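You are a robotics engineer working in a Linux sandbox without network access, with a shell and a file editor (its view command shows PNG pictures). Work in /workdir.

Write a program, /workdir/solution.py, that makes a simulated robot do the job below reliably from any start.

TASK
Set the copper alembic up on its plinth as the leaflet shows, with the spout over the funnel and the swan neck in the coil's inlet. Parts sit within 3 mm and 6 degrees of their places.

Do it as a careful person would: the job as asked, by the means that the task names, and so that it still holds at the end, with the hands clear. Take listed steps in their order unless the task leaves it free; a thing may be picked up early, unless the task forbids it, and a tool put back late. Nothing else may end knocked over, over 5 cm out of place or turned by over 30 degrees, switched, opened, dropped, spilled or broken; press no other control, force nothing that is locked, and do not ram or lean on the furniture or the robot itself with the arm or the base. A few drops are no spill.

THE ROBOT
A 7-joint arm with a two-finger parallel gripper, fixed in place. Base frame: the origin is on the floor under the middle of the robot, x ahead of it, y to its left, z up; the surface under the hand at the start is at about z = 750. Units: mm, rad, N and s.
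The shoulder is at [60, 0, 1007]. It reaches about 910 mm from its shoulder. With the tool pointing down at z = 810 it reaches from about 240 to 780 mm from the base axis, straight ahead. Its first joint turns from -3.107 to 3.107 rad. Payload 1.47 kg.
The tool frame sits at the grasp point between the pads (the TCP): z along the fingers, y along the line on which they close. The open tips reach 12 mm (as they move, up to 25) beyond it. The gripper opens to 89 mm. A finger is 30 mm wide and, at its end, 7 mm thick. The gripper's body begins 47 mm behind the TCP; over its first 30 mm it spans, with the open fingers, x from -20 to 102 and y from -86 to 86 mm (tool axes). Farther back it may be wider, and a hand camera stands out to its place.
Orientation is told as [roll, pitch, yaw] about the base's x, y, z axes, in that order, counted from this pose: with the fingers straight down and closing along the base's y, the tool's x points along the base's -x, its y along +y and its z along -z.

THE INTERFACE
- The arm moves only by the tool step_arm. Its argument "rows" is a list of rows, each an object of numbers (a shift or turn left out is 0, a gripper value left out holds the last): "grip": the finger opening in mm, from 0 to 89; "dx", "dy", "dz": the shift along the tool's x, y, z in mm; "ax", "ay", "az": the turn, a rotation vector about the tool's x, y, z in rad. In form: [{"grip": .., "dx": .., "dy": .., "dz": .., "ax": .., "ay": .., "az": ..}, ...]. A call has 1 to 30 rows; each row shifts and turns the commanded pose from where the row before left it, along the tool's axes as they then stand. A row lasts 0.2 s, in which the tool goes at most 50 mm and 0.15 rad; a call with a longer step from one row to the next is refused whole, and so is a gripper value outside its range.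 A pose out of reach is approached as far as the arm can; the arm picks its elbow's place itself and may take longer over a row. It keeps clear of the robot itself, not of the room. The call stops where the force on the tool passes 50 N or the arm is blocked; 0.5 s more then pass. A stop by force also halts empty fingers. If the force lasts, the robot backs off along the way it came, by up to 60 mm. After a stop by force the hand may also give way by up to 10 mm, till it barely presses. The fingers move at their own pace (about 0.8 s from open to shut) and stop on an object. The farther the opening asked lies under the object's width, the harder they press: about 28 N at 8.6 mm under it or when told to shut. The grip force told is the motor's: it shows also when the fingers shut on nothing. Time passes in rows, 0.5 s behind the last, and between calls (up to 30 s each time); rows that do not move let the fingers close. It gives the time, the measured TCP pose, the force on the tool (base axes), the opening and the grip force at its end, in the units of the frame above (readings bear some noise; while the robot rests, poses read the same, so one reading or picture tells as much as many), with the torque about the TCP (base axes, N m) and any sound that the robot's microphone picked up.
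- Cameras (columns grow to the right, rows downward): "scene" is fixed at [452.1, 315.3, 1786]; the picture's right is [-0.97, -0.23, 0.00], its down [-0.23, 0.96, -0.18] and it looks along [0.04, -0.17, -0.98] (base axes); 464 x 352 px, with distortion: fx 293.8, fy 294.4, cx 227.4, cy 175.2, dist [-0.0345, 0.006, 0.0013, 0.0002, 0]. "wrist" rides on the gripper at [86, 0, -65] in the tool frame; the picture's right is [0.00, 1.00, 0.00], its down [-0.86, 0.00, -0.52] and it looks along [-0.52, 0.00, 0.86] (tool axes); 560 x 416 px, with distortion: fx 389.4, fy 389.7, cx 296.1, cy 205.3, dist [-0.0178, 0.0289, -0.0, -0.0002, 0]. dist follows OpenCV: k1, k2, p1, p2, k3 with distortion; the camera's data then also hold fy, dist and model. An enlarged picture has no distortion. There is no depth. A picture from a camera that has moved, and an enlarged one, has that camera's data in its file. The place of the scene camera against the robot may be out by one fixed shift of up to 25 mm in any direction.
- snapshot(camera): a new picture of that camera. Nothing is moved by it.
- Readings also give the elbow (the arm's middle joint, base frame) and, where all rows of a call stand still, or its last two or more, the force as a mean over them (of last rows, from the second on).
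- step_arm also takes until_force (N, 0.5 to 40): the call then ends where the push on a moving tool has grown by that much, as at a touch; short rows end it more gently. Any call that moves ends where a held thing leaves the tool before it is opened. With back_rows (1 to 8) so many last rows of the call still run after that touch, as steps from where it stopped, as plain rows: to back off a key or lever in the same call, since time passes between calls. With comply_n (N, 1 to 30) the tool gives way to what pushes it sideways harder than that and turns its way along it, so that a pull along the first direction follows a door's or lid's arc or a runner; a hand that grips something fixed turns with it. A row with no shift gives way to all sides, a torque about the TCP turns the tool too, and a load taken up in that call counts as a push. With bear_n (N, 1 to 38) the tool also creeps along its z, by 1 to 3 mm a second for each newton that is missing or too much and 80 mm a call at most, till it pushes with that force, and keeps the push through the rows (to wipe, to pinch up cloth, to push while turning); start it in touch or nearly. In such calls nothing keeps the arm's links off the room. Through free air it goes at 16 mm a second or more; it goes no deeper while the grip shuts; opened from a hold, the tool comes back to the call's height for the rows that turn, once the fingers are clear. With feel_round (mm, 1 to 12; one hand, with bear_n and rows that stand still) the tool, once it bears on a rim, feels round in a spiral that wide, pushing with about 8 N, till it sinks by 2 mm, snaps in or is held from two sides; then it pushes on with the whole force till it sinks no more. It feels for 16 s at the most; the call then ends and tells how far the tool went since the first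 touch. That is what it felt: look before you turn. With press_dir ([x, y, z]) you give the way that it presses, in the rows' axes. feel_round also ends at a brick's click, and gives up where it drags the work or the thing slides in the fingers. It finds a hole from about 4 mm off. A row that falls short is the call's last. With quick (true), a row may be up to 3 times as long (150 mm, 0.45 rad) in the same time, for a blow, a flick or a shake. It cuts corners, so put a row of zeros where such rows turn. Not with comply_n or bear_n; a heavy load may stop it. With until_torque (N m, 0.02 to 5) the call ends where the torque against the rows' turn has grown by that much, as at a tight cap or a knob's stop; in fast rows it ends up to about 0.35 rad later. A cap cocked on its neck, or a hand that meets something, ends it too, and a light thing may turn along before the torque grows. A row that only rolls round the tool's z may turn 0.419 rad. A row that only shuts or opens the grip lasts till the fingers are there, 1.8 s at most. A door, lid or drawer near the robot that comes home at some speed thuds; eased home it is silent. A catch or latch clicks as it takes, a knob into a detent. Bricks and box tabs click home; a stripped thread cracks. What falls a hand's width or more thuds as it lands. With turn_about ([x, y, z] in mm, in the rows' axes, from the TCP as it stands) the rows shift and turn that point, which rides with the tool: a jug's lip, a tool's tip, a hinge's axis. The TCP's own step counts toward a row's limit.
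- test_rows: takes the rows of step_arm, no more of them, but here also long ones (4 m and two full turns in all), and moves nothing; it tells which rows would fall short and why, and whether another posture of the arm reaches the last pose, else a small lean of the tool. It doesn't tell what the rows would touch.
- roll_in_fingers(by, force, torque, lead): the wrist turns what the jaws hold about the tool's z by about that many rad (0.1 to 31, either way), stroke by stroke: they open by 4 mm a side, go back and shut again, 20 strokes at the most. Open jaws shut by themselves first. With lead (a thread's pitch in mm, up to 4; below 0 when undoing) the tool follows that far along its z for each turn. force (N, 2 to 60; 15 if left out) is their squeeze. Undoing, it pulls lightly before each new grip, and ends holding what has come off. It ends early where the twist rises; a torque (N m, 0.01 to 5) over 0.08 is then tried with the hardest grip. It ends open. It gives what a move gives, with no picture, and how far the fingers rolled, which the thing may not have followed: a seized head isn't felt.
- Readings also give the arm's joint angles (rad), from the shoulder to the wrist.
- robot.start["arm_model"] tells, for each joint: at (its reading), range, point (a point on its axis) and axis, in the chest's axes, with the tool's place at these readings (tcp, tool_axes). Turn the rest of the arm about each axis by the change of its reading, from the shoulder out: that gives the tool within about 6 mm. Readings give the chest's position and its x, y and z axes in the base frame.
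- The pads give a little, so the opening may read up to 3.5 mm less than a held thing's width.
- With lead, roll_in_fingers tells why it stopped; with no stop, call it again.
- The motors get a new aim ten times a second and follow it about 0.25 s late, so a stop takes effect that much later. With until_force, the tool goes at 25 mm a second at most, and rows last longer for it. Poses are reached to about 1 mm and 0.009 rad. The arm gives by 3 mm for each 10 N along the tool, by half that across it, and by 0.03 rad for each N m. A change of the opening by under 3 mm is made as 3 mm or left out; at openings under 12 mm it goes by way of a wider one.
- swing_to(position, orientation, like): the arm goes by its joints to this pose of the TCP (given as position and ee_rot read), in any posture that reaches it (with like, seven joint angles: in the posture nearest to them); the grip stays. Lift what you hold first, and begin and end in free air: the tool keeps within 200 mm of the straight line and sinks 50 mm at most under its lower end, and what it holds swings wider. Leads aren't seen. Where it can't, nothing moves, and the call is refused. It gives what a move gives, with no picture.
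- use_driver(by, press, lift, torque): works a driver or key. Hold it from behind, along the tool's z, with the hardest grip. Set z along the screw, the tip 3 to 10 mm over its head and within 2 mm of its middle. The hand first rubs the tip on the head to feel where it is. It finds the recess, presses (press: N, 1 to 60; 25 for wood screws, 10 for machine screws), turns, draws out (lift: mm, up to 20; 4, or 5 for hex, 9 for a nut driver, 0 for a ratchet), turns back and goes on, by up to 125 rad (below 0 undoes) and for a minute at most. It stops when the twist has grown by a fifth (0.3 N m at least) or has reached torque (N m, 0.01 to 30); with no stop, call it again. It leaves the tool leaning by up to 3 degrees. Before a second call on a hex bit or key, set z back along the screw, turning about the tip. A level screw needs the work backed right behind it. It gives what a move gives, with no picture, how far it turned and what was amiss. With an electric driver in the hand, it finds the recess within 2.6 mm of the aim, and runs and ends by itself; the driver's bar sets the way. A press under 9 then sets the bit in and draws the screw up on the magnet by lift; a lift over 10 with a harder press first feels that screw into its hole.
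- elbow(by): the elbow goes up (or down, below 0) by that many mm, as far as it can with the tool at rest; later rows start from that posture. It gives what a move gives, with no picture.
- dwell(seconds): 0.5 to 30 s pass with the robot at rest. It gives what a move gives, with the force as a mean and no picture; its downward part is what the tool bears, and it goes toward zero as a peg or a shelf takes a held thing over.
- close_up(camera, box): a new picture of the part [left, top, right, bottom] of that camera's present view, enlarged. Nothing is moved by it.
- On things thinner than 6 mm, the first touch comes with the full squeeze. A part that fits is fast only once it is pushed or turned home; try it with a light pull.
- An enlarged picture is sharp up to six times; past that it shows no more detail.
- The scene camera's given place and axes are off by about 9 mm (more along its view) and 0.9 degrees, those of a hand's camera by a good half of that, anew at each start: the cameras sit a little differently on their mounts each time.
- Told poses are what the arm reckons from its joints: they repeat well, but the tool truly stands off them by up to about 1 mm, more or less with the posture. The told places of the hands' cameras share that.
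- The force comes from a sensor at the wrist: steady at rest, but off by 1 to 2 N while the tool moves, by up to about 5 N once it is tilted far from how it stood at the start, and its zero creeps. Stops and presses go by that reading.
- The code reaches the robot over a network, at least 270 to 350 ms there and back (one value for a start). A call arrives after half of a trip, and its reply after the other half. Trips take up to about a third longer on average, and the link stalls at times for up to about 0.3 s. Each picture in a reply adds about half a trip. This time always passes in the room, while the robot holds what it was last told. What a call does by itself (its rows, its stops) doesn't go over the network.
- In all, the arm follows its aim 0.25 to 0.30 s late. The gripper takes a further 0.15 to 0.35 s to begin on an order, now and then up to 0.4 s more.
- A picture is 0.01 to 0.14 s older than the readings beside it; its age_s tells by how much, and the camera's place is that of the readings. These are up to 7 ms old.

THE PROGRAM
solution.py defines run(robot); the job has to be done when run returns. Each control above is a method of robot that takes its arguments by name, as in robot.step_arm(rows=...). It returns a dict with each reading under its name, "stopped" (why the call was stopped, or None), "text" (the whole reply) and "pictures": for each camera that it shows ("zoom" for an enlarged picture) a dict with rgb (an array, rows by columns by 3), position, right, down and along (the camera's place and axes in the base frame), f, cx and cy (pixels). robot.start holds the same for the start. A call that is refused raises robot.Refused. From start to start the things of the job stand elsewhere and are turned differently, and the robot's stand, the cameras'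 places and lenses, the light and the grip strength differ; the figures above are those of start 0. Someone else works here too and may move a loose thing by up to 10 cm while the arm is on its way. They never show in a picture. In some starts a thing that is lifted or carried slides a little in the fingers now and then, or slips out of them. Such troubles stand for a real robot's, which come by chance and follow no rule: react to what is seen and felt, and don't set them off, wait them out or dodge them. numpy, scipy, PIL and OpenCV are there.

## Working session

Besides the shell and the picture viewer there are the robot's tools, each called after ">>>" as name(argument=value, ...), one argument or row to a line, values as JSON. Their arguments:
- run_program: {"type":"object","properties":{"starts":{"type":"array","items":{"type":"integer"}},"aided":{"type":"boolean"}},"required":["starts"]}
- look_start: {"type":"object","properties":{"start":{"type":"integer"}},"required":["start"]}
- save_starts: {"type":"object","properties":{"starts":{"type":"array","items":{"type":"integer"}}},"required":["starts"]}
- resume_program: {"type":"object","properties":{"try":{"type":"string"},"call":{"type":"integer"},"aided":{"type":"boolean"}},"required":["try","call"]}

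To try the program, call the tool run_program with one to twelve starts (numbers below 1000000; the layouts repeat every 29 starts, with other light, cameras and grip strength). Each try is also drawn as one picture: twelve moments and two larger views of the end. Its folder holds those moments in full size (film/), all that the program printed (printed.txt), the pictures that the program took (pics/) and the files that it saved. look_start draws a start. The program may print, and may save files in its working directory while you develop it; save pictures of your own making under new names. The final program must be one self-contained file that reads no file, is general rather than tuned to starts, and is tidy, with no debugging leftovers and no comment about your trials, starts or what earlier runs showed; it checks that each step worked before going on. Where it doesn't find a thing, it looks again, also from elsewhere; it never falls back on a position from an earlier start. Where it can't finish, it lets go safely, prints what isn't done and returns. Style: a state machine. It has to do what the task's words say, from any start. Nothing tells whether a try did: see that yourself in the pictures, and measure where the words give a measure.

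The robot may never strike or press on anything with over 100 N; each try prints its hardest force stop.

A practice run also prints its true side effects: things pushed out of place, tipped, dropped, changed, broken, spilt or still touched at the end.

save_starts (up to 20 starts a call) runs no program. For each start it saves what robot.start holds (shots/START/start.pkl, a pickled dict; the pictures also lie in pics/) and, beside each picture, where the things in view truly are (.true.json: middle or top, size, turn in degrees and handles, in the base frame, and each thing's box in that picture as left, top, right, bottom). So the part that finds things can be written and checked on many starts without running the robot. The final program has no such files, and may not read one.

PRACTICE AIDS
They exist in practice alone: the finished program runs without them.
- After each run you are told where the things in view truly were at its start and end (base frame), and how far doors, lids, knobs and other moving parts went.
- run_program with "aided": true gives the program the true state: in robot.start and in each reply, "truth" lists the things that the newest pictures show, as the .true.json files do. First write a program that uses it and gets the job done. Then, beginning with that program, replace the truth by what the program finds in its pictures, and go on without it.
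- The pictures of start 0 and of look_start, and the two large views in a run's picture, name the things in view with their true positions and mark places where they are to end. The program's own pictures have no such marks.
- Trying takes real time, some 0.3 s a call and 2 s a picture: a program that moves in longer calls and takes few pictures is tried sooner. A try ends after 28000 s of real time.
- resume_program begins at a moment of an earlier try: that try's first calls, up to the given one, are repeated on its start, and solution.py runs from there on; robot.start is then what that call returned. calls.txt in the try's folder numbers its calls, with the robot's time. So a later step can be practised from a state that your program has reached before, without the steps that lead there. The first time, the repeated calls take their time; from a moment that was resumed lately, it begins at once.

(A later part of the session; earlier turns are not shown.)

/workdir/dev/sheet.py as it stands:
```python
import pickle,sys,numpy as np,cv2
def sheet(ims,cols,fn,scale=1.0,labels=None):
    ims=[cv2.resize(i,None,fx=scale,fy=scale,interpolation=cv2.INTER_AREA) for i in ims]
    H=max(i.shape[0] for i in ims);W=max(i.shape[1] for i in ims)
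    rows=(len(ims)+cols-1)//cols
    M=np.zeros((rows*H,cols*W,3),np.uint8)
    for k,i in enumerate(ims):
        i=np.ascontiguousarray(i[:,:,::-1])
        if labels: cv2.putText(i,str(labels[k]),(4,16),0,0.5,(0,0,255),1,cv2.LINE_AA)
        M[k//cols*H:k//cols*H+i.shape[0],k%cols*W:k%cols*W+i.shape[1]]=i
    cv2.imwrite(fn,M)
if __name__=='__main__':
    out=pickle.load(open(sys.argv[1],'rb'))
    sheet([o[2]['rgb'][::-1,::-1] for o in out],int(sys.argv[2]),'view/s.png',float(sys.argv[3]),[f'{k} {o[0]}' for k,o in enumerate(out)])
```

View /workdir/view/s.png

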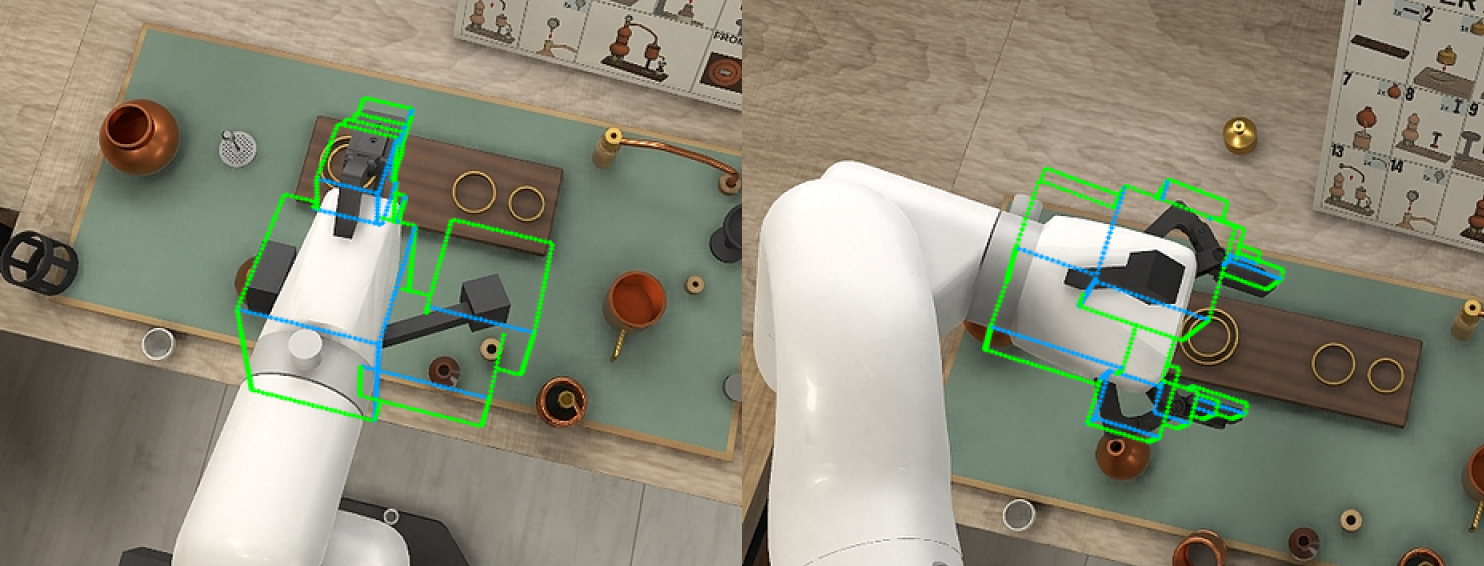

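```bash
cd /workdir && ls -la . src dev runs | head -100 && cat src/a_geometry.py src/b_solids.py
```

```text
.:
total 72
drwxr-xr-x  9 agent agent  4096 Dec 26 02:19 .
drwxr-xr-x 22 root  root   4096 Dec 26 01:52 ..
drwxr-xr-x  2 agent agent  4096 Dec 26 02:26 dev
drwxr-xr-x  2 agent agent  4096 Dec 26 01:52 pics
drwxr-xr-x 11 agent agent  4096 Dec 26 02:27 runs
drwxr-xr-x 42 agent agent  4096 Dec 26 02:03 shots
-rw-r--r--  1 agent agent 31772 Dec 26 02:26 solution.py
drwxr-xr-x  2 agent agent  4096 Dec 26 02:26 src
drwxr-xr-x  3 agent agent  4096 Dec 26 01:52 start0
drwxr-xr-x  2 agent agent  4096 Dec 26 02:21 view

dev:
total 172
drwxr-xr-x 2 agent agent  4096 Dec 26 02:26 .
drwxr-xr-x 9 agent agent  4096 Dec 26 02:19 ..
-rw-r--r-- 1 agent agent 38483 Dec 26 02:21 B0.pkl
-rw-r--r-- 1 agent agent 40280 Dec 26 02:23 B1.pkl
-rw-r--r-- 1 agent agent  6693 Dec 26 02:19 S0.pkl
-rw-r--r-- 1 agent agent  7468 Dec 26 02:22 ba.py
-rw-r--r-- 1 agent agent  2120 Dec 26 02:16 ba0.py
-rw-r--r-- 1 agent agent   250 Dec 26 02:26 build.py
-rw-r--r-- 1 agent agent   388 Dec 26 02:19 env.py
-rw-r--r-- 1 agent agent  4222 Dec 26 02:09 lib0.py
-rw-r--r-- 1 agent agent  2344 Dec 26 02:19 models0.py
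-rw-r--r-- 1 agent agent  2995 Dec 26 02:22 models1.py
-rw-r--r-- 1 agent agent   638 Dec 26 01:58 mont.py
-rw-r--r-- 1 agent agent  1801 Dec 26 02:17 rect.py
-rw-r--r-- 1 agent agent   776 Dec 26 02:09 sheet.py
-rw-r--r-- 1 agent agent   534 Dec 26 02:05 stitch.py
-rw-r--r-- 1 agent agent   483 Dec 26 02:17 t1.py
-rw-r--r-- 1 agent agent  1296 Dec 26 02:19 t2.py
-rw-r--r-- 1 agent agent  2209 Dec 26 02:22 t3.py
-rw-r--r-- 1 agent agent  2622 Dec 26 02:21 t4.py
-rw-r--r-- 1 agent agent   408 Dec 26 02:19 tools.py
-rw-r--r-- 1 agent agent  2189 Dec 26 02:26 x1.py

runs:
total 44
drwxr-xr-x 11 agent agent 4096 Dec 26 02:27 .
drwxr-xr-x  9 agent agent 4096 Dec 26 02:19 ..
drwxr-xr-x  3 agent agent 4096 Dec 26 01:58 002_start1
drwxr-xr-x  4 agent agent 4096 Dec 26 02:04 004_start3
drwxr-xr-x  4 agent agent 4096 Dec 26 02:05 005_start3
drwxr-xr-x  4 agent agent 4096 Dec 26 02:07 006_start3
drwxr-xr-x  4 agent agent 4096 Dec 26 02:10 007_start17
drwxr-xr-x  4 agent agent 4096 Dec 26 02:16 008_start1
drwxr-xr-x  4 agent agent 4096 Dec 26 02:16 008_start12
drwxr-xr-x  4 agent agent 4096 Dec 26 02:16 008_start6
drwxr-xr-x  4 agent agent 4096 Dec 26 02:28 009_start3

src:
total 44
drwxr-xr-x 2 agent agent 4096 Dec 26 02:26 .
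drwxr-xr-x 9 agent agent 4096 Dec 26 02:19 ..
-rw-r--r-- 1 agent agent 2174 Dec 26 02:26 a_geometry.py
-rw-r--r-- 1 agent agent 9651 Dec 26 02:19 b_solids.py
-rw-r--r-- 1 agent agent 6410 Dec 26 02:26 c_kit.py
-rw-r--r-- 1 agent agent 7638 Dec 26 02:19 d_fitting.py
-rw-r--r-- 1 agent agent 3700 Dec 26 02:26 e_robot.py
import itertools
from dataclasses import dataclass, field
from functools import cache, cached_property

import cv2
import numpy as np
from scipy.optimize import linear_sum_assignment
from scipy.spatial import cKDTree
from scipy.spatial.transform import Rotation


# ------------------------------------------------------------------ geometry
# A pose is a 4 x 4 matrix. Lengths are in mm, angles in rad.

X, Y, Z = np.eye(3)


def unit(v):
    v = np.asarray(v, float)
    return v / np.maximum(np.linalg.norm(v, axis=-1, keepdims=True), 1e-12)


def pose(place=(0, 0, 0), axes=np.eye(3)):
    matrix = np.eye(4)
    matrix[:3, :3], matrix[:3, 3] = axes, place
    return matrix


def shift(x, y, z):
    return pose((x, y, z))


def turn(vector, about=(0, 0, 0)):
    """The turn by a rotation vector about a point."""
    axes = cv2.Rodrigues(np.asarray(vector, float))[0]
    return pose(about - axes @ about, axes)


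def inverse(p):
    return pose(-p[:3, :3].T @ p[:3, 3], p[:3, :3].T)


def apply(p, points):
    return np.asarray(points, float) @ p[:3, :3].T + p[:3, 3]


def nudge(step, about=(0, 0, 0)):
    """The motion by three shifts and a rotation vector."""
    return pose(step[:3]) @ turn(step[3:6], about)


def turn_between(a, b):
    """The rotation vector, in outer axes, that takes pose a to pose b."""
    return Rotation.from_matrix(b[:3, :3] @ a[:3, :3].T).as_rotvec()


def angle_between(a, b):
    return float(np.arccos(np.clip(unit(a) @ unit(b), -1, 1)))


def aligning(a, b):
    """The shortest rotation vector that takes direction a to direction b."""
    axis = np.cross(a, b)
    if np.linalg.norm(axis) < 1e-9:
        axis = np.cross(a, X if abs(a[0]) < 0.9 else Y)
    return unit(axis) * angle_between(a, b)


def heading(angle):
    return np.array([np.cos(angle), np.sin(angle), 0.0])


def blend(a, b, share):
    axes = turn(share * turn_between(a, b))[:3, :3] @ a[:3, :3]
    return pose(a[:3, 3] + share * (b[:3, 3] - a[:3, 3]), axes)


def spaced(length, spacing):
    """Fractions that split a length into even pieces, at their middles."""
    count = max(1, round(length / spacing))
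    return (np.arange(count) + 0.5) / count
# -------------------------------------------------------------------- solids
# Each solid tells its signed distance, points on its skin, and the edges that
# an eye sees of it, as rows of point, tangent and weight.

OUTLINE, CREASE = 1.0, 0.5


def edge_rows(points, tangents, weight):
    rows = np.empty((len(points), 7))
    rows[:, :3], rows[:, 3:6], rows[:, 6] = points, tangents, weight
    return rows


class Lathe:
    """A solid of revolution; its (radius, height) profile runs anticlockwise."""

    CELL, BORDER = 0.2, 4.0

    def __init__(self, profile, colour, frame=np.eye(4), stripes=()):
        self.profile, self.colour = np.array(profile, float), colour
        self.frame, self.stripes = frame, stripes
        self.sides = np.roll(self.profile, -1, 0) - self.profile
        self.normals = unit(self.sides[:, ::-1] * (1, -1))

    @cached_property
    def table(self):
        low = np.array([0, self.profile[:, 1].min() - self.BORDER])
        high = self.profile.max(0) + self.BORDER
        grid = np.stack(np.meshgrid(*(np.arange(a, b, self.CELL) for a, b in zip(low, high)),
                                    indexing="ij"), -1)
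        gap, inside = np.full(grid.shape[:2], np.inf), np.zeros(grid.shape[:2], bool)
        for start, side in zip(self.profile, self.sides):
            away = grid - start
            if start[0] > 0 or side[0] != 0:
                share = np.clip(away @ side / (side @ side), 0, 1)
                gap = np.minimum(gap, np.linalg.norm(away - share[..., None] * side, axis=-1))
            if side[1] != 0:
                share = (away[..., 1] + 1e-6) / side[1]
                inside ^= (share >= 0) & (share < 1) & (away[..., 0] < share * side[0])
        return low, np.where(inside, -gap, gap).astype(np.float32)

    def distance(self, points):
        low, table = self.table
        local = apply(inverse(self.frame), points)
        r, z = np.hypot(local[..., 0], local[..., 1]) / self.CELL, (local[..., 2] - low[1]) / self.CELL
        i, j = np.minimum(r, table.shape[0] - 1), np.clip(z, 0, table.shape[1] - 1)
        return table[(i + 0.5).astype(int), (j + 0.5).astype(int)] + self.CELL * np.hypot(r - i, z - j)

    def skin(self, spacing):
        rings = [start + share * side for start, side in zip(self.profile, self.sides)
                 for share in spaced(np.linalg.norm(side), spacing) - spaced(np.linalg.norm(side), spacing)[0]]
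        return apply(self.frame, np.vstack([self.circle(r, z, spacing)[0] for r, z in rings]))

    @staticmethod
    def circle(r, z, spacing):
        angle = 2 * np.pi * spaced(2 * np.pi * r, min(spacing, max(r / 2, 0.1)))
        outward = np.c_[np.cos(angle), np.sin(angle), 0 * angle]
        return r * outward + z * Z, outward

    def edges(self, eye, spacing):
        eye = apply(inverse(self.frame), eye)
        reach, bearing, rows = np.hypot(*eye[:2]), np.arctan2(eye[1], eye[0]), []
        for k, ((r, z), side, normal) in enumerate(zip(self.profile, self.sides, self.normals)):
            before = self.normals[k - 1]
            if r > 0:
                points, outward = self.circle(r, z, spacing)
                across, up = outward @ eye - r, eye[2] - z
                faces = [n[0] * across + n[1] * up > 0 for n in (before, normal)]
                convex = before[0] * normal[1] > before[1] * normal[0]
                weight = np.where(faces[0] != faces[1], OUTLINE * convex,
                                  CREASE * (faces[0] & (before @ normal < 0.75)))
                rows.append(edge_rows(points, outward[:, [1, 0, 2]] * (-1, 1, 0), weight))
            if normal[0] > 0.05:
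                cosine = (r - normal[1] * (eye[2] - z) / normal[0]) / max(reach, 1e-6)
                if abs(cosine) < 1:
                    along = (r, z) + spaced(np.linalg.norm(side), spacing)[:, None] * side
                    for sign in (-1, 1):
                        basis = np.array([heading(bearing + sign * np.arccos(cosine)), Z])
                        weight = OUTLINE * min(1, np.linalg.norm(side) / spacing)
                        rows.append(edge_rows(along @ basis, unit(side) @ basis, weight))
        for r, z in self.stripes:
            points, outward = self.circle(r, z, spacing)
            rows.append(edge_rows(points, outward[:, [1, 0, 2]] * (-1, 1, 0), OUTLINE * (outward @ eye > r)))
        rows = np.vstack(rows)
        return edge_rows(apply(self.frame, rows[:, :3]), rows[:, 3:6] @ self.frame[:3, :3].T, rows[:, 6])


class Tube:
    """A round pipe along a chain of points."""

    CELL = 0.7

    def __init__(self, path, radius, colour):
        self.path, self.radius, self.colour = np.array(path, float), radius, colour

    def stations(self, spacing):
        sides = np.diff(self.path, axis=0)
        marks = np.r_[0, np.cumsum(np.linalg.norm(sides, axis=1))]
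        at = spaced(marks[-1], spacing) * marks[-1]
        k = np.searchsorted(marks, at) - 1
        return self.path[k] + (at - marks[k])[:, None] * unit(sides)[k], unit(sides)[k]

    @cached_property
    def table(self):
        low, high = self.path.min(0) - self.radius - 3, self.path.max(0) + self.radius + 3
        grid = np.stack(np.meshgrid(*(np.arange(a, b, self.CELL) for a, b in zip(low, high)),
                                    indexing="ij"), -1)
        return low, (cKDTree(self.stations(1.0)[0]).query(grid)[0] - self.radius).astype(np.float32)

    def distance(self, points):
        low, table = self.table
        cell = (points - low) / self.CELL
        kept = np.clip(cell, 0, np.array(table.shape) - 1)
        i, j, k = np.moveaxis((kept + 0.5).astype(int), -1, 0)
        return table[i, j, k] + 0.3 + self.CELL * np.linalg.norm(cell - kept, axis=-1)

    def skin(self, spacing):
        centres, along = self.stations(spacing)
        u = unit(np.cross(along, (0.3, 0.9, 0.2)))
        v = np.cross(along, u)
        return np.vstack([centres + self.radius * (np.cos(a) * u + np.sin(a) * v)
                          for a in np.arange(6) * np.pi / 3])

    def edges(self, eye, spacing):
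        centres, along = self.stations(spacing)
        aside = self.radius * unit(np.cross(along, eye - centres))
        return np.vstack([edge_rows(centres + sign * aside, along, OUTLINE) for sign in (-1, 1)])


class Box:
    """A block between two corners."""

    def __init__(self, low, high, colour=None, frame=np.eye(4)):
        self.half, self.colour = np.abs(np.subtract(high, low)) / 2, colour
        self.frame = frame @ pose(np.add(low, high) / 2)

    def distance(self, points):
        out = np.abs(apply(inverse(self.frame), points)) - self.half
        a, b, c = np.moveaxis(out, -1, 0)
        return (np.sqrt(np.maximum(a, 0) ** 2 + np.maximum(b, 0) ** 2 + np.maximum(c, 0) ** 2)
                + np.minimum(np.maximum(np.maximum(a, b), c), 0))

    def skin(self, spacing):
        ticks = [np.linspace(-h, h, int(np.ceil(2 * h / spacing)) + 1) for h in self.half]
        grid = np.stack(np.meshgrid(*ticks), -1).reshape(-1, 3)
        return apply(self.frame, grid[(np.abs(grid) > self.half - 1e-6).any(1)])

    def edges(self, eye, spacing):
        eye, rows = apply(inverse(self.frame), eye), []
        for k, a, b in itertools.product(range(3), (-1, 1), (-1, 1)):
            i, j = (k + 1) % 3, (k + 2) % 3
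            seen = int(a * eye[i] > self.half[i]) + int(b * eye[j] > self.half[j])
            if seen:
                shares = spaced(2 * self.half[k], spacing)
                points = np.tile(self.half, (len(shares), 1))
                points[:, i] *= a
                points[:, j] *= b
                points[:, k] *= 2 * shares - 1
                rows.append(edge_rows(apply(self.frame, points), self.frame[:3, k],
                                      OUTLINE if seen == 1 else CREASE))
        return np.vstack(rows) if rows else np.empty((0, 7))


class Shape:
    """A rigid union of solids."""

    def __init__(self, *solids):
        self.solids = solids

    @cached_property
    def skin(self):
        return np.vstack([solid.skin(4.0) for solid in self.solids])

    @cached_property
    def middle(self):
        return (self.skin.min(0) + self.skin.max(0)) / 2

    @cached_property
    def radius(self):
        return np.linalg.norm(self.skin - self.middle, axis=1).max()

    def distance(self, points):
        return np.min([solid.distance(points) for solid in self.solids], axis=0)

    def hides(self, points, eye, margin=-0.3):
        """Which points lie behind the shape, seen from the eye."""
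        rays = unit(eye - points)
        nearest = np.einsum("ij,ij->i", self.middle - points, rays)
        chord = self.radius + max(margin, 0)
        chord = chord ** 2 - ((self.middle - points) ** 2).sum(1) + nearest ** 2
        chord = np.sqrt(np.maximum(chord, 0))
        at = np.maximum(nearest - chord, 0.6)
        end = np.minimum(nearest + chord, np.linalg.norm(eye - points, axis=1))
        hidden, live = np.zeros(len(points), bool), np.flatnonzero(at < end)
        ahead = 0.9 * np.arange(6)
        while len(live):
            gap = self.distance(points[live, None] + (at[live, None] + ahead)[..., None] * rays[live, None])
            hidden[live] = (gap < margin).any(1)
            at[live] += ahead[-1] + np.maximum(0.9, 0.7 * (gap[:, -1] - margin))
            live = live[~hidden[live] & (at[live] < end[live])]
        return hidden

    def edges(self, eye, spacing):
        rows = np.vstack([solid.edges(eye, spacing) for solid in self.solids])
        rows = rows[rows[:, 6] > 0]
        rows = rows[self.distance(rows[:, :3]) > -0.4]
        return rows[~self.hides(rows[:, :3], eye)]
```

```bash
cd /workdir && cat src/c_kit.py src/d_fitting.py src/e_robot.py
```

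```text
# ------------------------------------------------------------------- the kit
# A part's frame has its origin in the middle of its foot and z up its axis.
# The plinth's frame lies in its top: x runs from the still towards the phial,
# y away from the front. All sizes are those of the kit itself.

COPPER, BRASS, IRON, STEEL, AMBER, WALNUT, BEECH, PAPER = (
    "copper", "brass", "iron", "steel", "amber", "walnut", "beech", "paper")
MAT_Z, TABLE_Z = -14.0, -23.0
STILL_X, COOLER_X, PHIAL_X = -90.0, 50.0, 108.0


def hoop(inner, outer, low, high):
    return [(inner, low), (outer, low), (outer, high), (inner, high)]


def holder(x, y, bore, radius, height):
    return Lathe([(0, 0), (radius, 0), (radius, height), (bore, height), (bore, 1), (0, 1)],
                 BEECH, shift(x, y, MAT_Z))


def worm():
    angle = np.linspace(0, 5.07 * 2 * np.pi, 122)
    helix = np.c_[21.45 * np.cos(angle), 21.45 * np.sin(angle), 5.9 + 1.213 * angle]
    return np.r_[helix, [(8, 8, 47), (1, 1, 48.6), (0, 0, 52)]]


PLINTH = Shape(
    Box((-139.6, -49.6, MAT_Z + 1), (139.6, 49.6, -1), WALNUT),
    *(Lathe(hoop(bore, bore + 2.8, 0, height), BRASS, shift(x, 0, 0)) for x, bore, height in (
        (STILL_X, 20.8, 4.9), (STILL_X, 29.7, 5.85), (COOLER_X, 20.8, 5.85), (PHIAL_X, 16.75, 5.8))))
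HOLDERS = Shape(holder(104.5, -160, 5.0, 11, 15.7), holder(300, -45, 2.95, 9, 15.7),
                holder(180, 75, 6.5, 12, 55.8), holder(320, 75, 5.5, 11.5, 11.6))
BOARD = Shape(Box((-370, -215, TABLE_Z), (370, 120, MAT_Z), BEECH))
LEAFLET = Shape(Box((-210, -1, 0), (210, 1, 315), PAPER, turn(-0.6 * X)))
LEAFLET_PLACE = shift(190, 172, TABLE_Z)


@dataclass
class Grip:
    """Where the pads take a part: a line of contact and the width across it."""
    middle: tuple
    half: float
    width: float
    line: tuple = (0, 0, 1)
    across: tuple = None
    cost: float = 0.0


@dataclass
class Part:
    """A part, its seat on the plinth and how deep it sinks into what bears it."""
    name: str
    shape: Shape
    grips: list
    seat: np.ndarray
    sink: float
    bearers: tuple = ()
    round: bool = True
    stand: np.ndarray = None


PARTS = {part.name: part for part in (
    Part("burner", Shape(Lathe(
        [(0, 0), (18.3, 0), (19.9, 1.3), (19.9, 20), (7, 27), (7, 34), (3, 34), (2.5, 41), (0, 41)], BRASS)),
        [Grip((0, 0, 13.5), 6.5, 40)], shift(STILL_X, 0, 0), 5),
    Part("stove ring", Shape(
        Lathe([(25.9, 0), (28.2, 0), (28.95, 0.9), (28.95, 11.9), (25.9, 11.9)], IRON),
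        Lathe(hoop(25.9, 28.95, 40.25, 51.7), IRON),
        *(Box((26.25, -4, 12), (28.75, 4, 40), IRON, turn(k * np.pi / 3 * Z)) for k in range(6))),
        [Grip((0, 0, 46), 6, 58)], shift(STILL_X, 0, 0), 6),
    Part("boiler", Shape(Lathe(
        [(0, 0), (23.8, 0), (25.4, 1.3), (25.4, 4.9), (32.7, 4.9), (39.8, 12.7), (42.5, 24), (41.1, 36.4),
         (33.1, 46.8), (23.95, 53.1), (23.95, 65), (24.95, 66), (23.95, 67), (21.3, 67), (21.3, 52), (0, 52)],
        COPPER)),
        [Grip((0, 0, 61), 6, 49)], shift(STILL_X, 0, 47), 5, ("stove ring",)),
    Part("column", Shape(Lathe(
        [(18.3, 0), (20.2, 0), (20.2, 7.7), (24.97, 7.7), (24.97, 10.5), (23.97, 11.6), (23.97, 46),
         (24.97, 46.9), (23.97, 47.9), (21.3, 47.9), (21.3, 10), (18.3, 10)], COPPER)),
        [Grip((0, 0, 37), 11, 49)], shift(STILL_X, 0, 106), 8, ("boiler",)),
    Part("sieve", Shape(Lathe(
        [(0, 0), (19.6, 0), (20.65, 1.2), (20.65, 2.95), (2.95, 2.95), (2.95, 42), (6, 42), (6, 53), (4, 55),
         (0, 55)], STEEL)),
        [Grip((0, 0, 47.5), 5.5, 12)], shift(STILL_X, 0, 116), 38, ("column",)),
    Part("helmet", Shape(Lathe(
        [(17, 0), (19.8, 0), (20.7, 1), (20.7, 6.8), (23.9, 6.8), (27.9, 14.3), (28.95, 23.3), (25, 34.8),
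         (15.85, 44), (9.45, 51), (9, 60), (6.05, 60), (6.05, 42), (17, 25)], COPPER)),
        [Grip((0, 0, 56), 4, 18, cost=0.3), Grip((0, 0, 22), 6, 57)], shift(STILL_X, 0, 147), 7, ("column",)),
    Part("pedestal", Shape(Lathe(
        [(0, 0), (19, 0), (19.9, 1), (19.9, 7), (6.85, 13), (6.85, 72), (24.85, 78), (24.85, 85.7),
         (20.6, 85.7), (20.6, 81), (0, 81)], IRON)),
        [Grip((0, 0, 82), 4, 50), Grip((0, 0, 50), 15, 14, cost=0.3)], shift(COOLER_X, 0, 0), 6),
    Part("phial", Shape(Lathe(
        [(0, 0), (14.4, 0), (16, 1.3), (16, 32), (8.47, 37.8), (8.47, 51.5), (8, 52), (5.3, 52), (5.3, 35),
         (0, 35)], AMBER, stripes=[(16, 8.8), (16, 27.9)])),
        [Grip((0, 0, 24), 8, 32), Grip((0, 0, 45.5), 6, 17, cost=0.2)], shift(PHIAL_X, 0, 0), 6),
    Part("funnel", Shape(Lathe(
        [(0, 0), (3, 0), (4.48, 2.2), (4.48, 12), (8, 12), (8, 14), (7, 14), (16, 26), (16, 34), (14.4, 34),
         (14.4, 27), (4, 14.5), (0, 14.5)], STEEL)),
        [Grip((0, 0, 30), 4, 32)], shift(PHIAL_X, 0, 40), 12, ("phial",), stand=shift(104.5, -160, MAT_Z + 4)),
    Part("bucket", Shape(
        Lathe([(0, 0), (18.8, 0), (20.1, 1), (20.1, 5.1), (27.85, 5.1), (27.85, 60.2), (28.75, 61), (27.85, 62),
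               (25.2, 62), (25.2, 8), (0, 8)], COPPER),
        Tube([(27, 0, 21.8), (52, 0, 20), (56, 0, 18.5), (58, 0, 14), (58, 0, 5)], 2.75, BRASS)),
        [Grip((0, 0, 51), 11, 56)], shift(COOLER_X, 0, 81), 5, ("pedestal",), round=False),
    Part("coil", Shape(
        Lathe([(18.3, 0), (23.1, 0), (24.3, 0.9), (24.3, 3), (18.3, 3)], COPPER),
        Lathe([(0, 51.4), (4.2, 51.4), (7.96, 58.5), (7.96, 73.5), (7.4, 74), (5.5, 74), (5.5, 62), (0, 62)],
              BRASS),
        Tube(worm(), 2.8, COPPER)),
        [Grip((0, 0, 67), 7, 16)], shift(COOLER_X, 0, 89), 54, ("bucket",), round=False),
    Part("swan neck", Shape(
        Lathe([(0, 46), (4, 46), (5.4, 48), (5.4, 56), (9, 56), (9, 79.8), (3.4, 79.8), (3.4, 65), (0, 65)], BRASS),
        Tube([(8, 0, 68), (50, 0, 79.7), (100, 0, 68), (132.3, 0, 49), (140, 0, 36.6), (140, 0, 0)], 3.8, COPPER)),
        [Grip((0, 0, 70), 10, 18, across=(0, 1, 0))], shift(STILL_X, 0, 151), 12, ("helmet", "coil"),
        round=False, stand=shift(180, 75, MAT_Z)),
    Part("thermometer", Shape(
        Lathe([(0, 0), (1.4, 0), (2.48, 1.9), (2.48, 13), (5, 13), (5, 19), (0, 19)], STEEL),
        Lathe([(0, -6), (13.96, -6), (13.96, 6), (0, 6)], STEEL, shift(0, 0, 31) @ turn(np.pi / 2 * X))),
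        [Grip((0, 0, 31), 6, 28, line=(0, 1, 0), across=(1, 0, 0))], shift(STILL_X, 0, 218), 13,
        ("swan neck",), round=False, stand=shift(300, -45, MAT_Z + 3)),
)}
# -------------------------------------------------------------- edge fitting


class View:
    """A picture without distortion and the pose of its camera."""

    def __init__(self, picture, mount=np.eye(4)):
        self.f, self.centre = picture["f"], np.array([picture["cx"], picture["cy"]])
        self.rgb = picture["rgb"]
        if "dist" in picture:
            told = np.array([[self.f, 0, self.centre[0]], [0, picture["fy"], self.centre[1]], [0, 0, 1]])
            ideal = told.copy()
            ideal[1, 1] = self.f
            maps = cv2.initUndistortRectifyMap(told, np.array(picture["dist"], float), None, ideal,
                                               self.rgb.shape[1::-1], cv2.CV_32FC1)
            self.rgb = cv2.remap(self.rgb, *maps, cv2.INTER_CUBIC, borderMode=cv2.BORDER_REPLICATE)
        axes = Rotation.from_matrix(np.c_[picture["right"], picture["down"], picture["along"]])
        self.told = pose(picture["position"], axes.as_matrix())
        self.pose = self.told @ mount
        self.size = np.array(self.rgb.shape[1::-1])
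        self.screens = []

    @cached_property
    def tones(self):
        return cv2.GaussianBlur(np.sqrt(self.rgb.astype(np.float32) + 12), (0, 0), 0.8)

    def pixels(self, local):
        return self.centre + self.f * local[..., :2] / np.maximum(local[..., 2:], 1e-3)

    def project(self, points):
        return self.pixels(apply(inverse(self.pose), points))

    def covers(self, pixels, border=2):
        return ((pixels > border) & (pixels < self.size - 1 - border)).all(-1)

    def rays(self, pixels):
        flat = (np.asarray(pixels, float) - self.centre) / self.f
        return np.concatenate([flat, np.ones_like(flat[..., :1])], -1) @ self.pose[:3, :3].T

    def screened(self, points, others=()):
        """Which points the hand or the given (shape, pose) pairs hide."""
        hidden = np.zeros(len(points), bool)
        for shape, place in [*((s, self.pose @ p) for s, p in self.screens), *others]:
            back, live = inverse(place), ~hidden
            hidden[live] = shape.hides(apply(back, points[live]), apply(back, self.pose[:3, 3]),
                                       getattr(shape, "halo", -0.3))
        return hidden


def sample(image, pixels):
    pixels = pixels.astype(np.float32)
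    return cv2.remap(image, pixels[..., 0], pixels[..., 1], cv2.INTER_LINEAR,
                     borderMode=cv2.BORDER_REPLICATE)


def visible_edges(view, shape, place, spacing, others=()):
    rows = shape.edges(apply(inverse(place), view.pose[:3, 3]), spacing)
    rows = rows[view.covers(view.project(apply(place, rows[:, :3])), 4)]
    return rows[~view.screened(apply(place, rows[:, :3]), others)]


class Match:
    """The picture's edges that lie within reach of a shape's edges."""

    PEAKS, FAINT = 5, 0.22

    def __init__(self, view, rows, relative, reach):
        self.view, self.points, self.weights = view, rows[:, :3], rows[:, 6]
        local = apply(relative, self.points)
        self.origin = view.pixels(local)
        self.scale = view.f / np.median(local[:, 2])
        along = view.pixels(local + 0.1 * rows[:, 3:6] @ relative[:3, :3].T) - self.origin
        self.weights = self.weights * np.minimum(1, np.linalg.norm(along, axis=1) / (0.07 * self.scale))
        along = unit(along)
        self.across = along[:, ::-1] * (1, -1)
        span = int(np.ceil(reach * self.scale)) + 3
        steps = np.arange(-span, span + 1)
        line = self.origin[:, None] + steps[:, None] * self.across[:, None]
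        strips = [sample(view.tones, line + k * along[:, None]) for k in (-1.5, 0, 1.5)]
        tones = sum(strips) / 3
        slope = np.linalg.norm(tones[:, 2:] - tones[:, :-2], axis=-1) / 2
        lengthwise = np.linalg.norm(strips[2] - strips[0], axis=-1)[:, 2:-2] / 3
        left, mid, right = slope[:, :-2], slope[:, 1:-1], slope[:, 2:]
        offsets = steps[2:-2] + 0.5 * (left - right) / np.minimum(left + right - 2 * mid, -1e-6)
        strength = np.maximum(mid - 1.5 * lengthwise, 0) ** 2
        strength = strength / (strength + self.FAINT ** 2)
        strength *= (mid > left) & (mid >= right) & view.covers(line[:, 2:-2])
        best = np.argsort(-strength * np.exp(-0.5 * (steps[2:-2] / span) ** 2), axis=1)[:, :self.PEAKS]
        self.strength = np.take_along_axis(strength, best, 1)
        self.offsets = np.where(self.strength > 0, np.take_along_axis(offsets, best, 1), 0)

    def travel(self, relative):
        """How far each point has gone across its edge, in pixels."""
        return ((self.view.pixels(apply(relative, self.points)) - self.origin) * self.across).sum(1)

    def pull(self, relative, blur):
        """Each point's wanted move in mm, its weight and its support."""
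        miss = (self.offsets - self.travel(relative)[:, None]) / self.scale
        width = max(blur, 0.7 / self.scale)
        votes = self.strength * np.exp(-0.5 * (miss / width) ** 2)
        total = votes.sum(1)
        return ((votes * miss).sum(1) / (total + 1e-9), self.weights * total / (total + 0.3) / width ** 2,
                votes.max(1))


@dataclass
class Fit:
    values: np.ndarray
    support: float
    count: float
    spread: np.ndarray


def fit_edges(pairs, poses_of, leeway, blurs, spacing, others=()):
    """Find the values at which shapes best lie on the edges of pictures.

    pairs lists (view, shape); poses_of(values) gives a (camera pose, shape
    pose) for each. leeway is each value's prior spread about zero, and blurs
    are the ever finer distances in mm over which edges attract.
    """
    leeway = np.asarray(leeway, float)
    values, normal = np.zeros(len(leeway)), np.diag(leeway ** -2.0)

    def relatives(v):
        return [inverse(camera) @ place for camera, place in poses_of(v)]

    for blur in blurs:
        matches = {}
        for k, ((view, shape), (camera, place)) in enumerate(zip(pairs, poses_of(values))):
            rows = visible_edges(view, shape, view.pose @ inverse(camera) @ place, spacing, others)
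            if len(rows) > 5:
                matches[k] = Match(view, rows, inverse(camera) @ place, 3 * blur)
        if not matches:
            return Fit(values, 0.0, 0.0, leeway)
        now = relatives(values)
        moved = [relatives(values + 1e-4 * e) for e in np.eye(len(values))]
        slopes = {k: np.array([m.travel(r[k]) - m.travel(now[k]) for r in moved]).T / (1e-4 * m.scale)
                  for k, m in matches.items()}
        for _ in range(6):
            normal, force = np.diag(leeway ** -2.0), -values / leeway ** 2
            for k, match in matches.items():
                miss, weight, _ = match.pull(now[k], blur)
                weighted = slopes[k].T * weight * spacing / 8
                normal += weighted @ slopes[k]
                force += weighted @ miss
            values = values + 1.4 * np.linalg.solve(normal, force)
            now = relatives(values)
    count = sum(m.weights.sum() for m in matches.values())
    support = sum(m.weights @ m.pull(now[k], blurs[-1])[2] for k, m in matches.items())
    return Fit(values, support / count, count * spacing, np.sqrt(np.diag(np.linalg.inv(normal))))


def fit_pose(views, shape, guess, leeway, blurs, spacing=1.5, others=()):
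    """Refine a pose; leeway holds three shifts and three turns in outer axes."""
    middle = apply(guess, shape.middle)

    def poses_of(values):
        place = nudge(values, middle) @ guess
        return [(view.pose, place) for view in views]

    fit = fit_edges([(view, shape) for view in views], poses_of, leeway, blurs, spacing, others)
    return nudge(fit.values, middle) @ guess, fit
# ------------------------------------------------------- the hand and the arm

OPEN = 89.0
TOOL_AT_REST = np.diag([-1.0, 1.0, -1.0])
CAMERA = pose((86, 0, -65), np.array([[0, 1, 0], -unit((0.856, 0, 0.517)), unit((-0.517, 0, 0.856))]).T)
SHOULDER = np.array([60.0, 0.0, 1007.0])
UPPER_ARM, FOREARM, WRIST = (52.5, 293.0), (-77.5, 342.5), (76.0, 246.8)


def fingertip(gap):
    """How far the tips stand beyond the TCP; the fingers swing on 55 mm links."""
    return np.sqrt(55 ** 2 - (gap / 2 - 9) ** 2) - 30


@cache
def hand_boxes(gap):
    tip, pad = fingertip(gap), gap / 2
    boxes = [Box((-21, -52, -80), (21, 52, -47)), Box((-40, -52, -155), (40, 52, -75)),
             Box((58, -28, -112), (122, 28, -48)), Box((30, -20, -155), (105, 20, -100))]
    for side in (-1, 1):
        boxes += [Box((-16, side * pad, tip - 38), (16, side * (pad + 7), tip)),
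                  Box((-16, side * (pad + 4), tip - 38), (16, side * (pad + 13), tip - 19)),
                  Box((-18, side * (pad + 3), tip - 58), (18, side * (pad + 24), tip - 34)),
                  Box((-18, side * (pad - 8), -80), (18, side * (pad + 38), tip - 50))]
    return Shape(*boxes)


def hand(gap):
    return hand_boxes(round(float(gap)))


def solve_arm(tools):
    """Joint angles with the elbow up for tool poses, the room left to the limits, and the arm's joints."""
    tools = np.asarray(tools).reshape(-1, 4, 4)
    along, place = tools[:, :3, 2], tools[:, :3, 3] - SHOULDER
    upper, fore = np.hypot(*UPPER_ARM), np.hypot(*FOREARM)
    forearm = unit(unit(place * (1, 1, 0)) - 0.3 * Z)
    for _ in range(25):
        hinge = unit(np.cross(forearm, along))
        inward = np.cross(hinge, along)
        wrist = place - WRIST[1] * along + WRIST[0] * inward
        span, outward = np.linalg.norm(wrist, axis=1), unit(wrist * (1, 1, 0))
        bend = np.arccos(np.clip((span ** 2 - upper ** 2 - fore ** 2) / (2 * upper * fore), -1, 1))
        lean = np.arccos(wrist[:, 2] / span) - np.arctan2(fore * np.sin(bend), upper + fore * np.cos(bend))
        pitch = lean + bend - np.arctan2(*FOREARM)
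        before = forearm
        forearm = unit(0.3 * forearm + np.sin(pitch)[:, None] * outward + np.cos(pitch)[:, None] * Z)
    level = np.cross(Z, outward)
    shoulder = lean - np.arctan2(*UPPER_ARM)

    def dot(a, b):
        return (a * b).sum(1)

    joints = np.c_[np.arctan2(outward[:, 1], outward[:, 0]), shoulder, 0 * span, pitch - shoulder,
                   np.arctan2(-dot(hinge, np.cross(level, forearm)), dot(hinge, level)),
                   np.arccos(np.clip(dot(forearm, along), -1, 1)),
                   np.arctan2(-dot(tools[:, :3, 0], hinge), -dot(tools[:, :3, 0], inward))]
    room = np.min([(upper + fore - 6 - span) / 60, 3.0 - joints[:, 3], 1.9 - np.abs(joints[:, 4]),
                   joints[:, 5] - 0.3, 2.8 - joints[:, 5], 2.85 - np.abs(joints[:, 6]),
                   (np.hypot(*wrist[:, :2].T) - 130) / 100, 1 - 200 * np.linalg.norm(forearm - before, axis=1)],
                  axis=0)
    elbow = upper * (np.sin(lean)[:, None] * outward + np.cos(lean)[:, None] * Z)
    return joints, room, SHOULDER + np.stack([elbow, wrist, place - WRIST[1] * along, place - 170 * along], 1)


def tool_of(reading):
    return pose(reading["position"], Rotation.from_euler("xyz", reading["ee_rot"]).as_matrix() @ TOOL_AT_REST)


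def rows_along(poses):
    """The step_arm rows that lead through a chain of tool poses."""
    rows = []
    for a, b in itertools.pairwise(poses):
        step = inverse(a) @ b
        numbers = np.r_[step[:3, 3], turn_between(np.eye(4), step)]
        rows.append(dict(zip(("dx", "dy", "dz", "ax", "ay", "az"), map(float, numbers))))
    return rows
```

```bash
cd /workdir && cat dev/build.py dev/env.py dev/tools.py dev/x1.py; cat shots/0/*.true.json 2>/dev/null | head -60; ls shots/0 shots/0/* 
```

```text
import sys,glob,os
letters=sys.argv[1];out='\n\n'.join(open(f).read() for f in sorted(glob.glob('/workdir/src/*.py')) if os.path.basename(f)[0] in letters)
for f in sys.argv[2:]: out+='\n\n'+open(f).read()
open('/workdir/solution.py','w').write(out)
import sys,glob,pickle,json,os,time
sys.path.insert(0,'/workdir/dev')
from sheet import sheet
def load(g,letters='abcdefghijk'):
    for f in sorted(glob.glob('/workdir/src/*.py')):
        if os.path.basename(f)[0] in letters: exec(compile(open(f).read(),f,'exec'),g)
    g['np'].set_printoptions(precision=2,suppress=True,linewidth=220)
    exec(open('/workdir/dev/tools.py').read(),g)
def draw(view,items,im=None,col=(0,255,0),spacing=1.2):
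    im=np.ascontiguousarray(view.rgb.copy() if im is None else im)
    for shape,place in items:
        rows=visible_edges(view,shape,place,spacing)
        for u,w in zip(view.project(apply(place,rows[:,:3])),rows[:,6]):
            cv2.circle(im,(int(round(u[0]*8)),int(round(u[1]*8))),7,col if w>.6 else (0,160,255),-1,cv2.LINE_AA,3)
    return im
import pickle
def run(robot):
    log=[];pics=[]
    def eul(t): return [float(v) for v in Rotation.from_matrix(t[:3,:3]@TOOL_AT_REST.T).as_euler('xyz')]
    def swing(t): return robot.swing_to(position=[float(v) for v in t[:3,3]],orientation=eul(t),like=[float(v) for v in solve_arm(t)[0][0]])
    def go(a,b,step=40,**k):
        n=int(np.ceil(max(np.linalg.norm(a[:3,3]-b[:3,3])/step,np.linalg.norm(turn_between(a,b))/.14,1)))
        return robot.step_arm(rows=rows_along([blend(a,b,i/n) for i in range(n+1)]),**k)
    def note(tag,r,cmd):
        c=robot.snapshot(camera='wrist')['pictures']['wrist'];v=View(c)
        log.append((tag,cmd,tool_of(r),v.told@inverse(CAMERA),r['joint angles'],r['ft_force'],r['time_s'],r['finger_gap'],r['stopped'],r['text']))
    down=pose((0,0,0),TOOL_AT_REST)
    T=lambda p,yaw:pose(p)@turn(yaw*Z)@down
    cmd=T((500,0,1150),np.pi/2);r=swing(cmd);note('swing',r,cmd)
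    for tag,t in (('side',T((500,0,1150),np.pi/2)@turn(X*1.2)),('side2',T((500,0,1150),np.pi/2)@turn(Y*1.2))):
        r=go(cmd,t);cmd=t;note(tag,r,cmd)
        c=robot.snapshot(camera='scene')['pictures']['scene'];u=View(c).project(apply(cmd,(20,0,-90)))
        pics.append((robot.close_up(camera='scene',box=[int(u[0]-130),int(u[1]-98),int(u[0]+130),int(u[1]+98)])['pictures']['zoom'],tool_of(r),r['joint angles']))
    t=T((490,60,1000),np.pi/2);r=go(cmd,t);cmd=t;note('back',r,cmd)
    t=T((490,60,850),np.pi/2);r=go(cmd,t);cmd=t;note('down',r,cmd)
    r=robot.dwell(seconds=1);note('dwell',r,cmd)
    r=robot.step_arm(rows=[{}]);note('zero',r,cmd)
    for d in [(.3,0,0)]*4+[(-.3,0,0)]*4+[(0,.3,0)]*4+[(0,-.3,0)]*4+[(0,0,-2)]*3+[(0,0,2)]*2+[(3,0,0),(-3,0,0),(0,3,0),(0,-3,0)]:
        t=pose(d)@cmd;r=go(cmd,t);cmd=t;note(str(d),r,cmd)
    for g in (89,60,30):
        r=robot.step_arm(rows=[dict(grip=g)]);note('grip',r,cmd)
        t=T((490,60,759+fingertip(g)+8),np.pi/2);r=go(cmd,t);cmd=t;note('near',r,cmd)
        r=go(cmd,shift(0,0,-14)@cmd,step=1,until_force=3);note('touch%d'%g,r,cmd)
        r=robot.dwell(seconds=.5);note('dwell',r,cmd)
        cmd=tool_of(r);t=shift(0,0,20)@cmd;r=go(cmd,t);cmd=t;note('up',r,cmd)
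    pickle.dump((log,pics),open('out.pkl','wb'))
shots/0/start.pkl

shots/0:
pics
start.pkl

shots/0/pics:
000_scene.json
000_scene.png
000_scene.true.json
000_wrist.json
000_wrist.png
000_wrist.true.json
```

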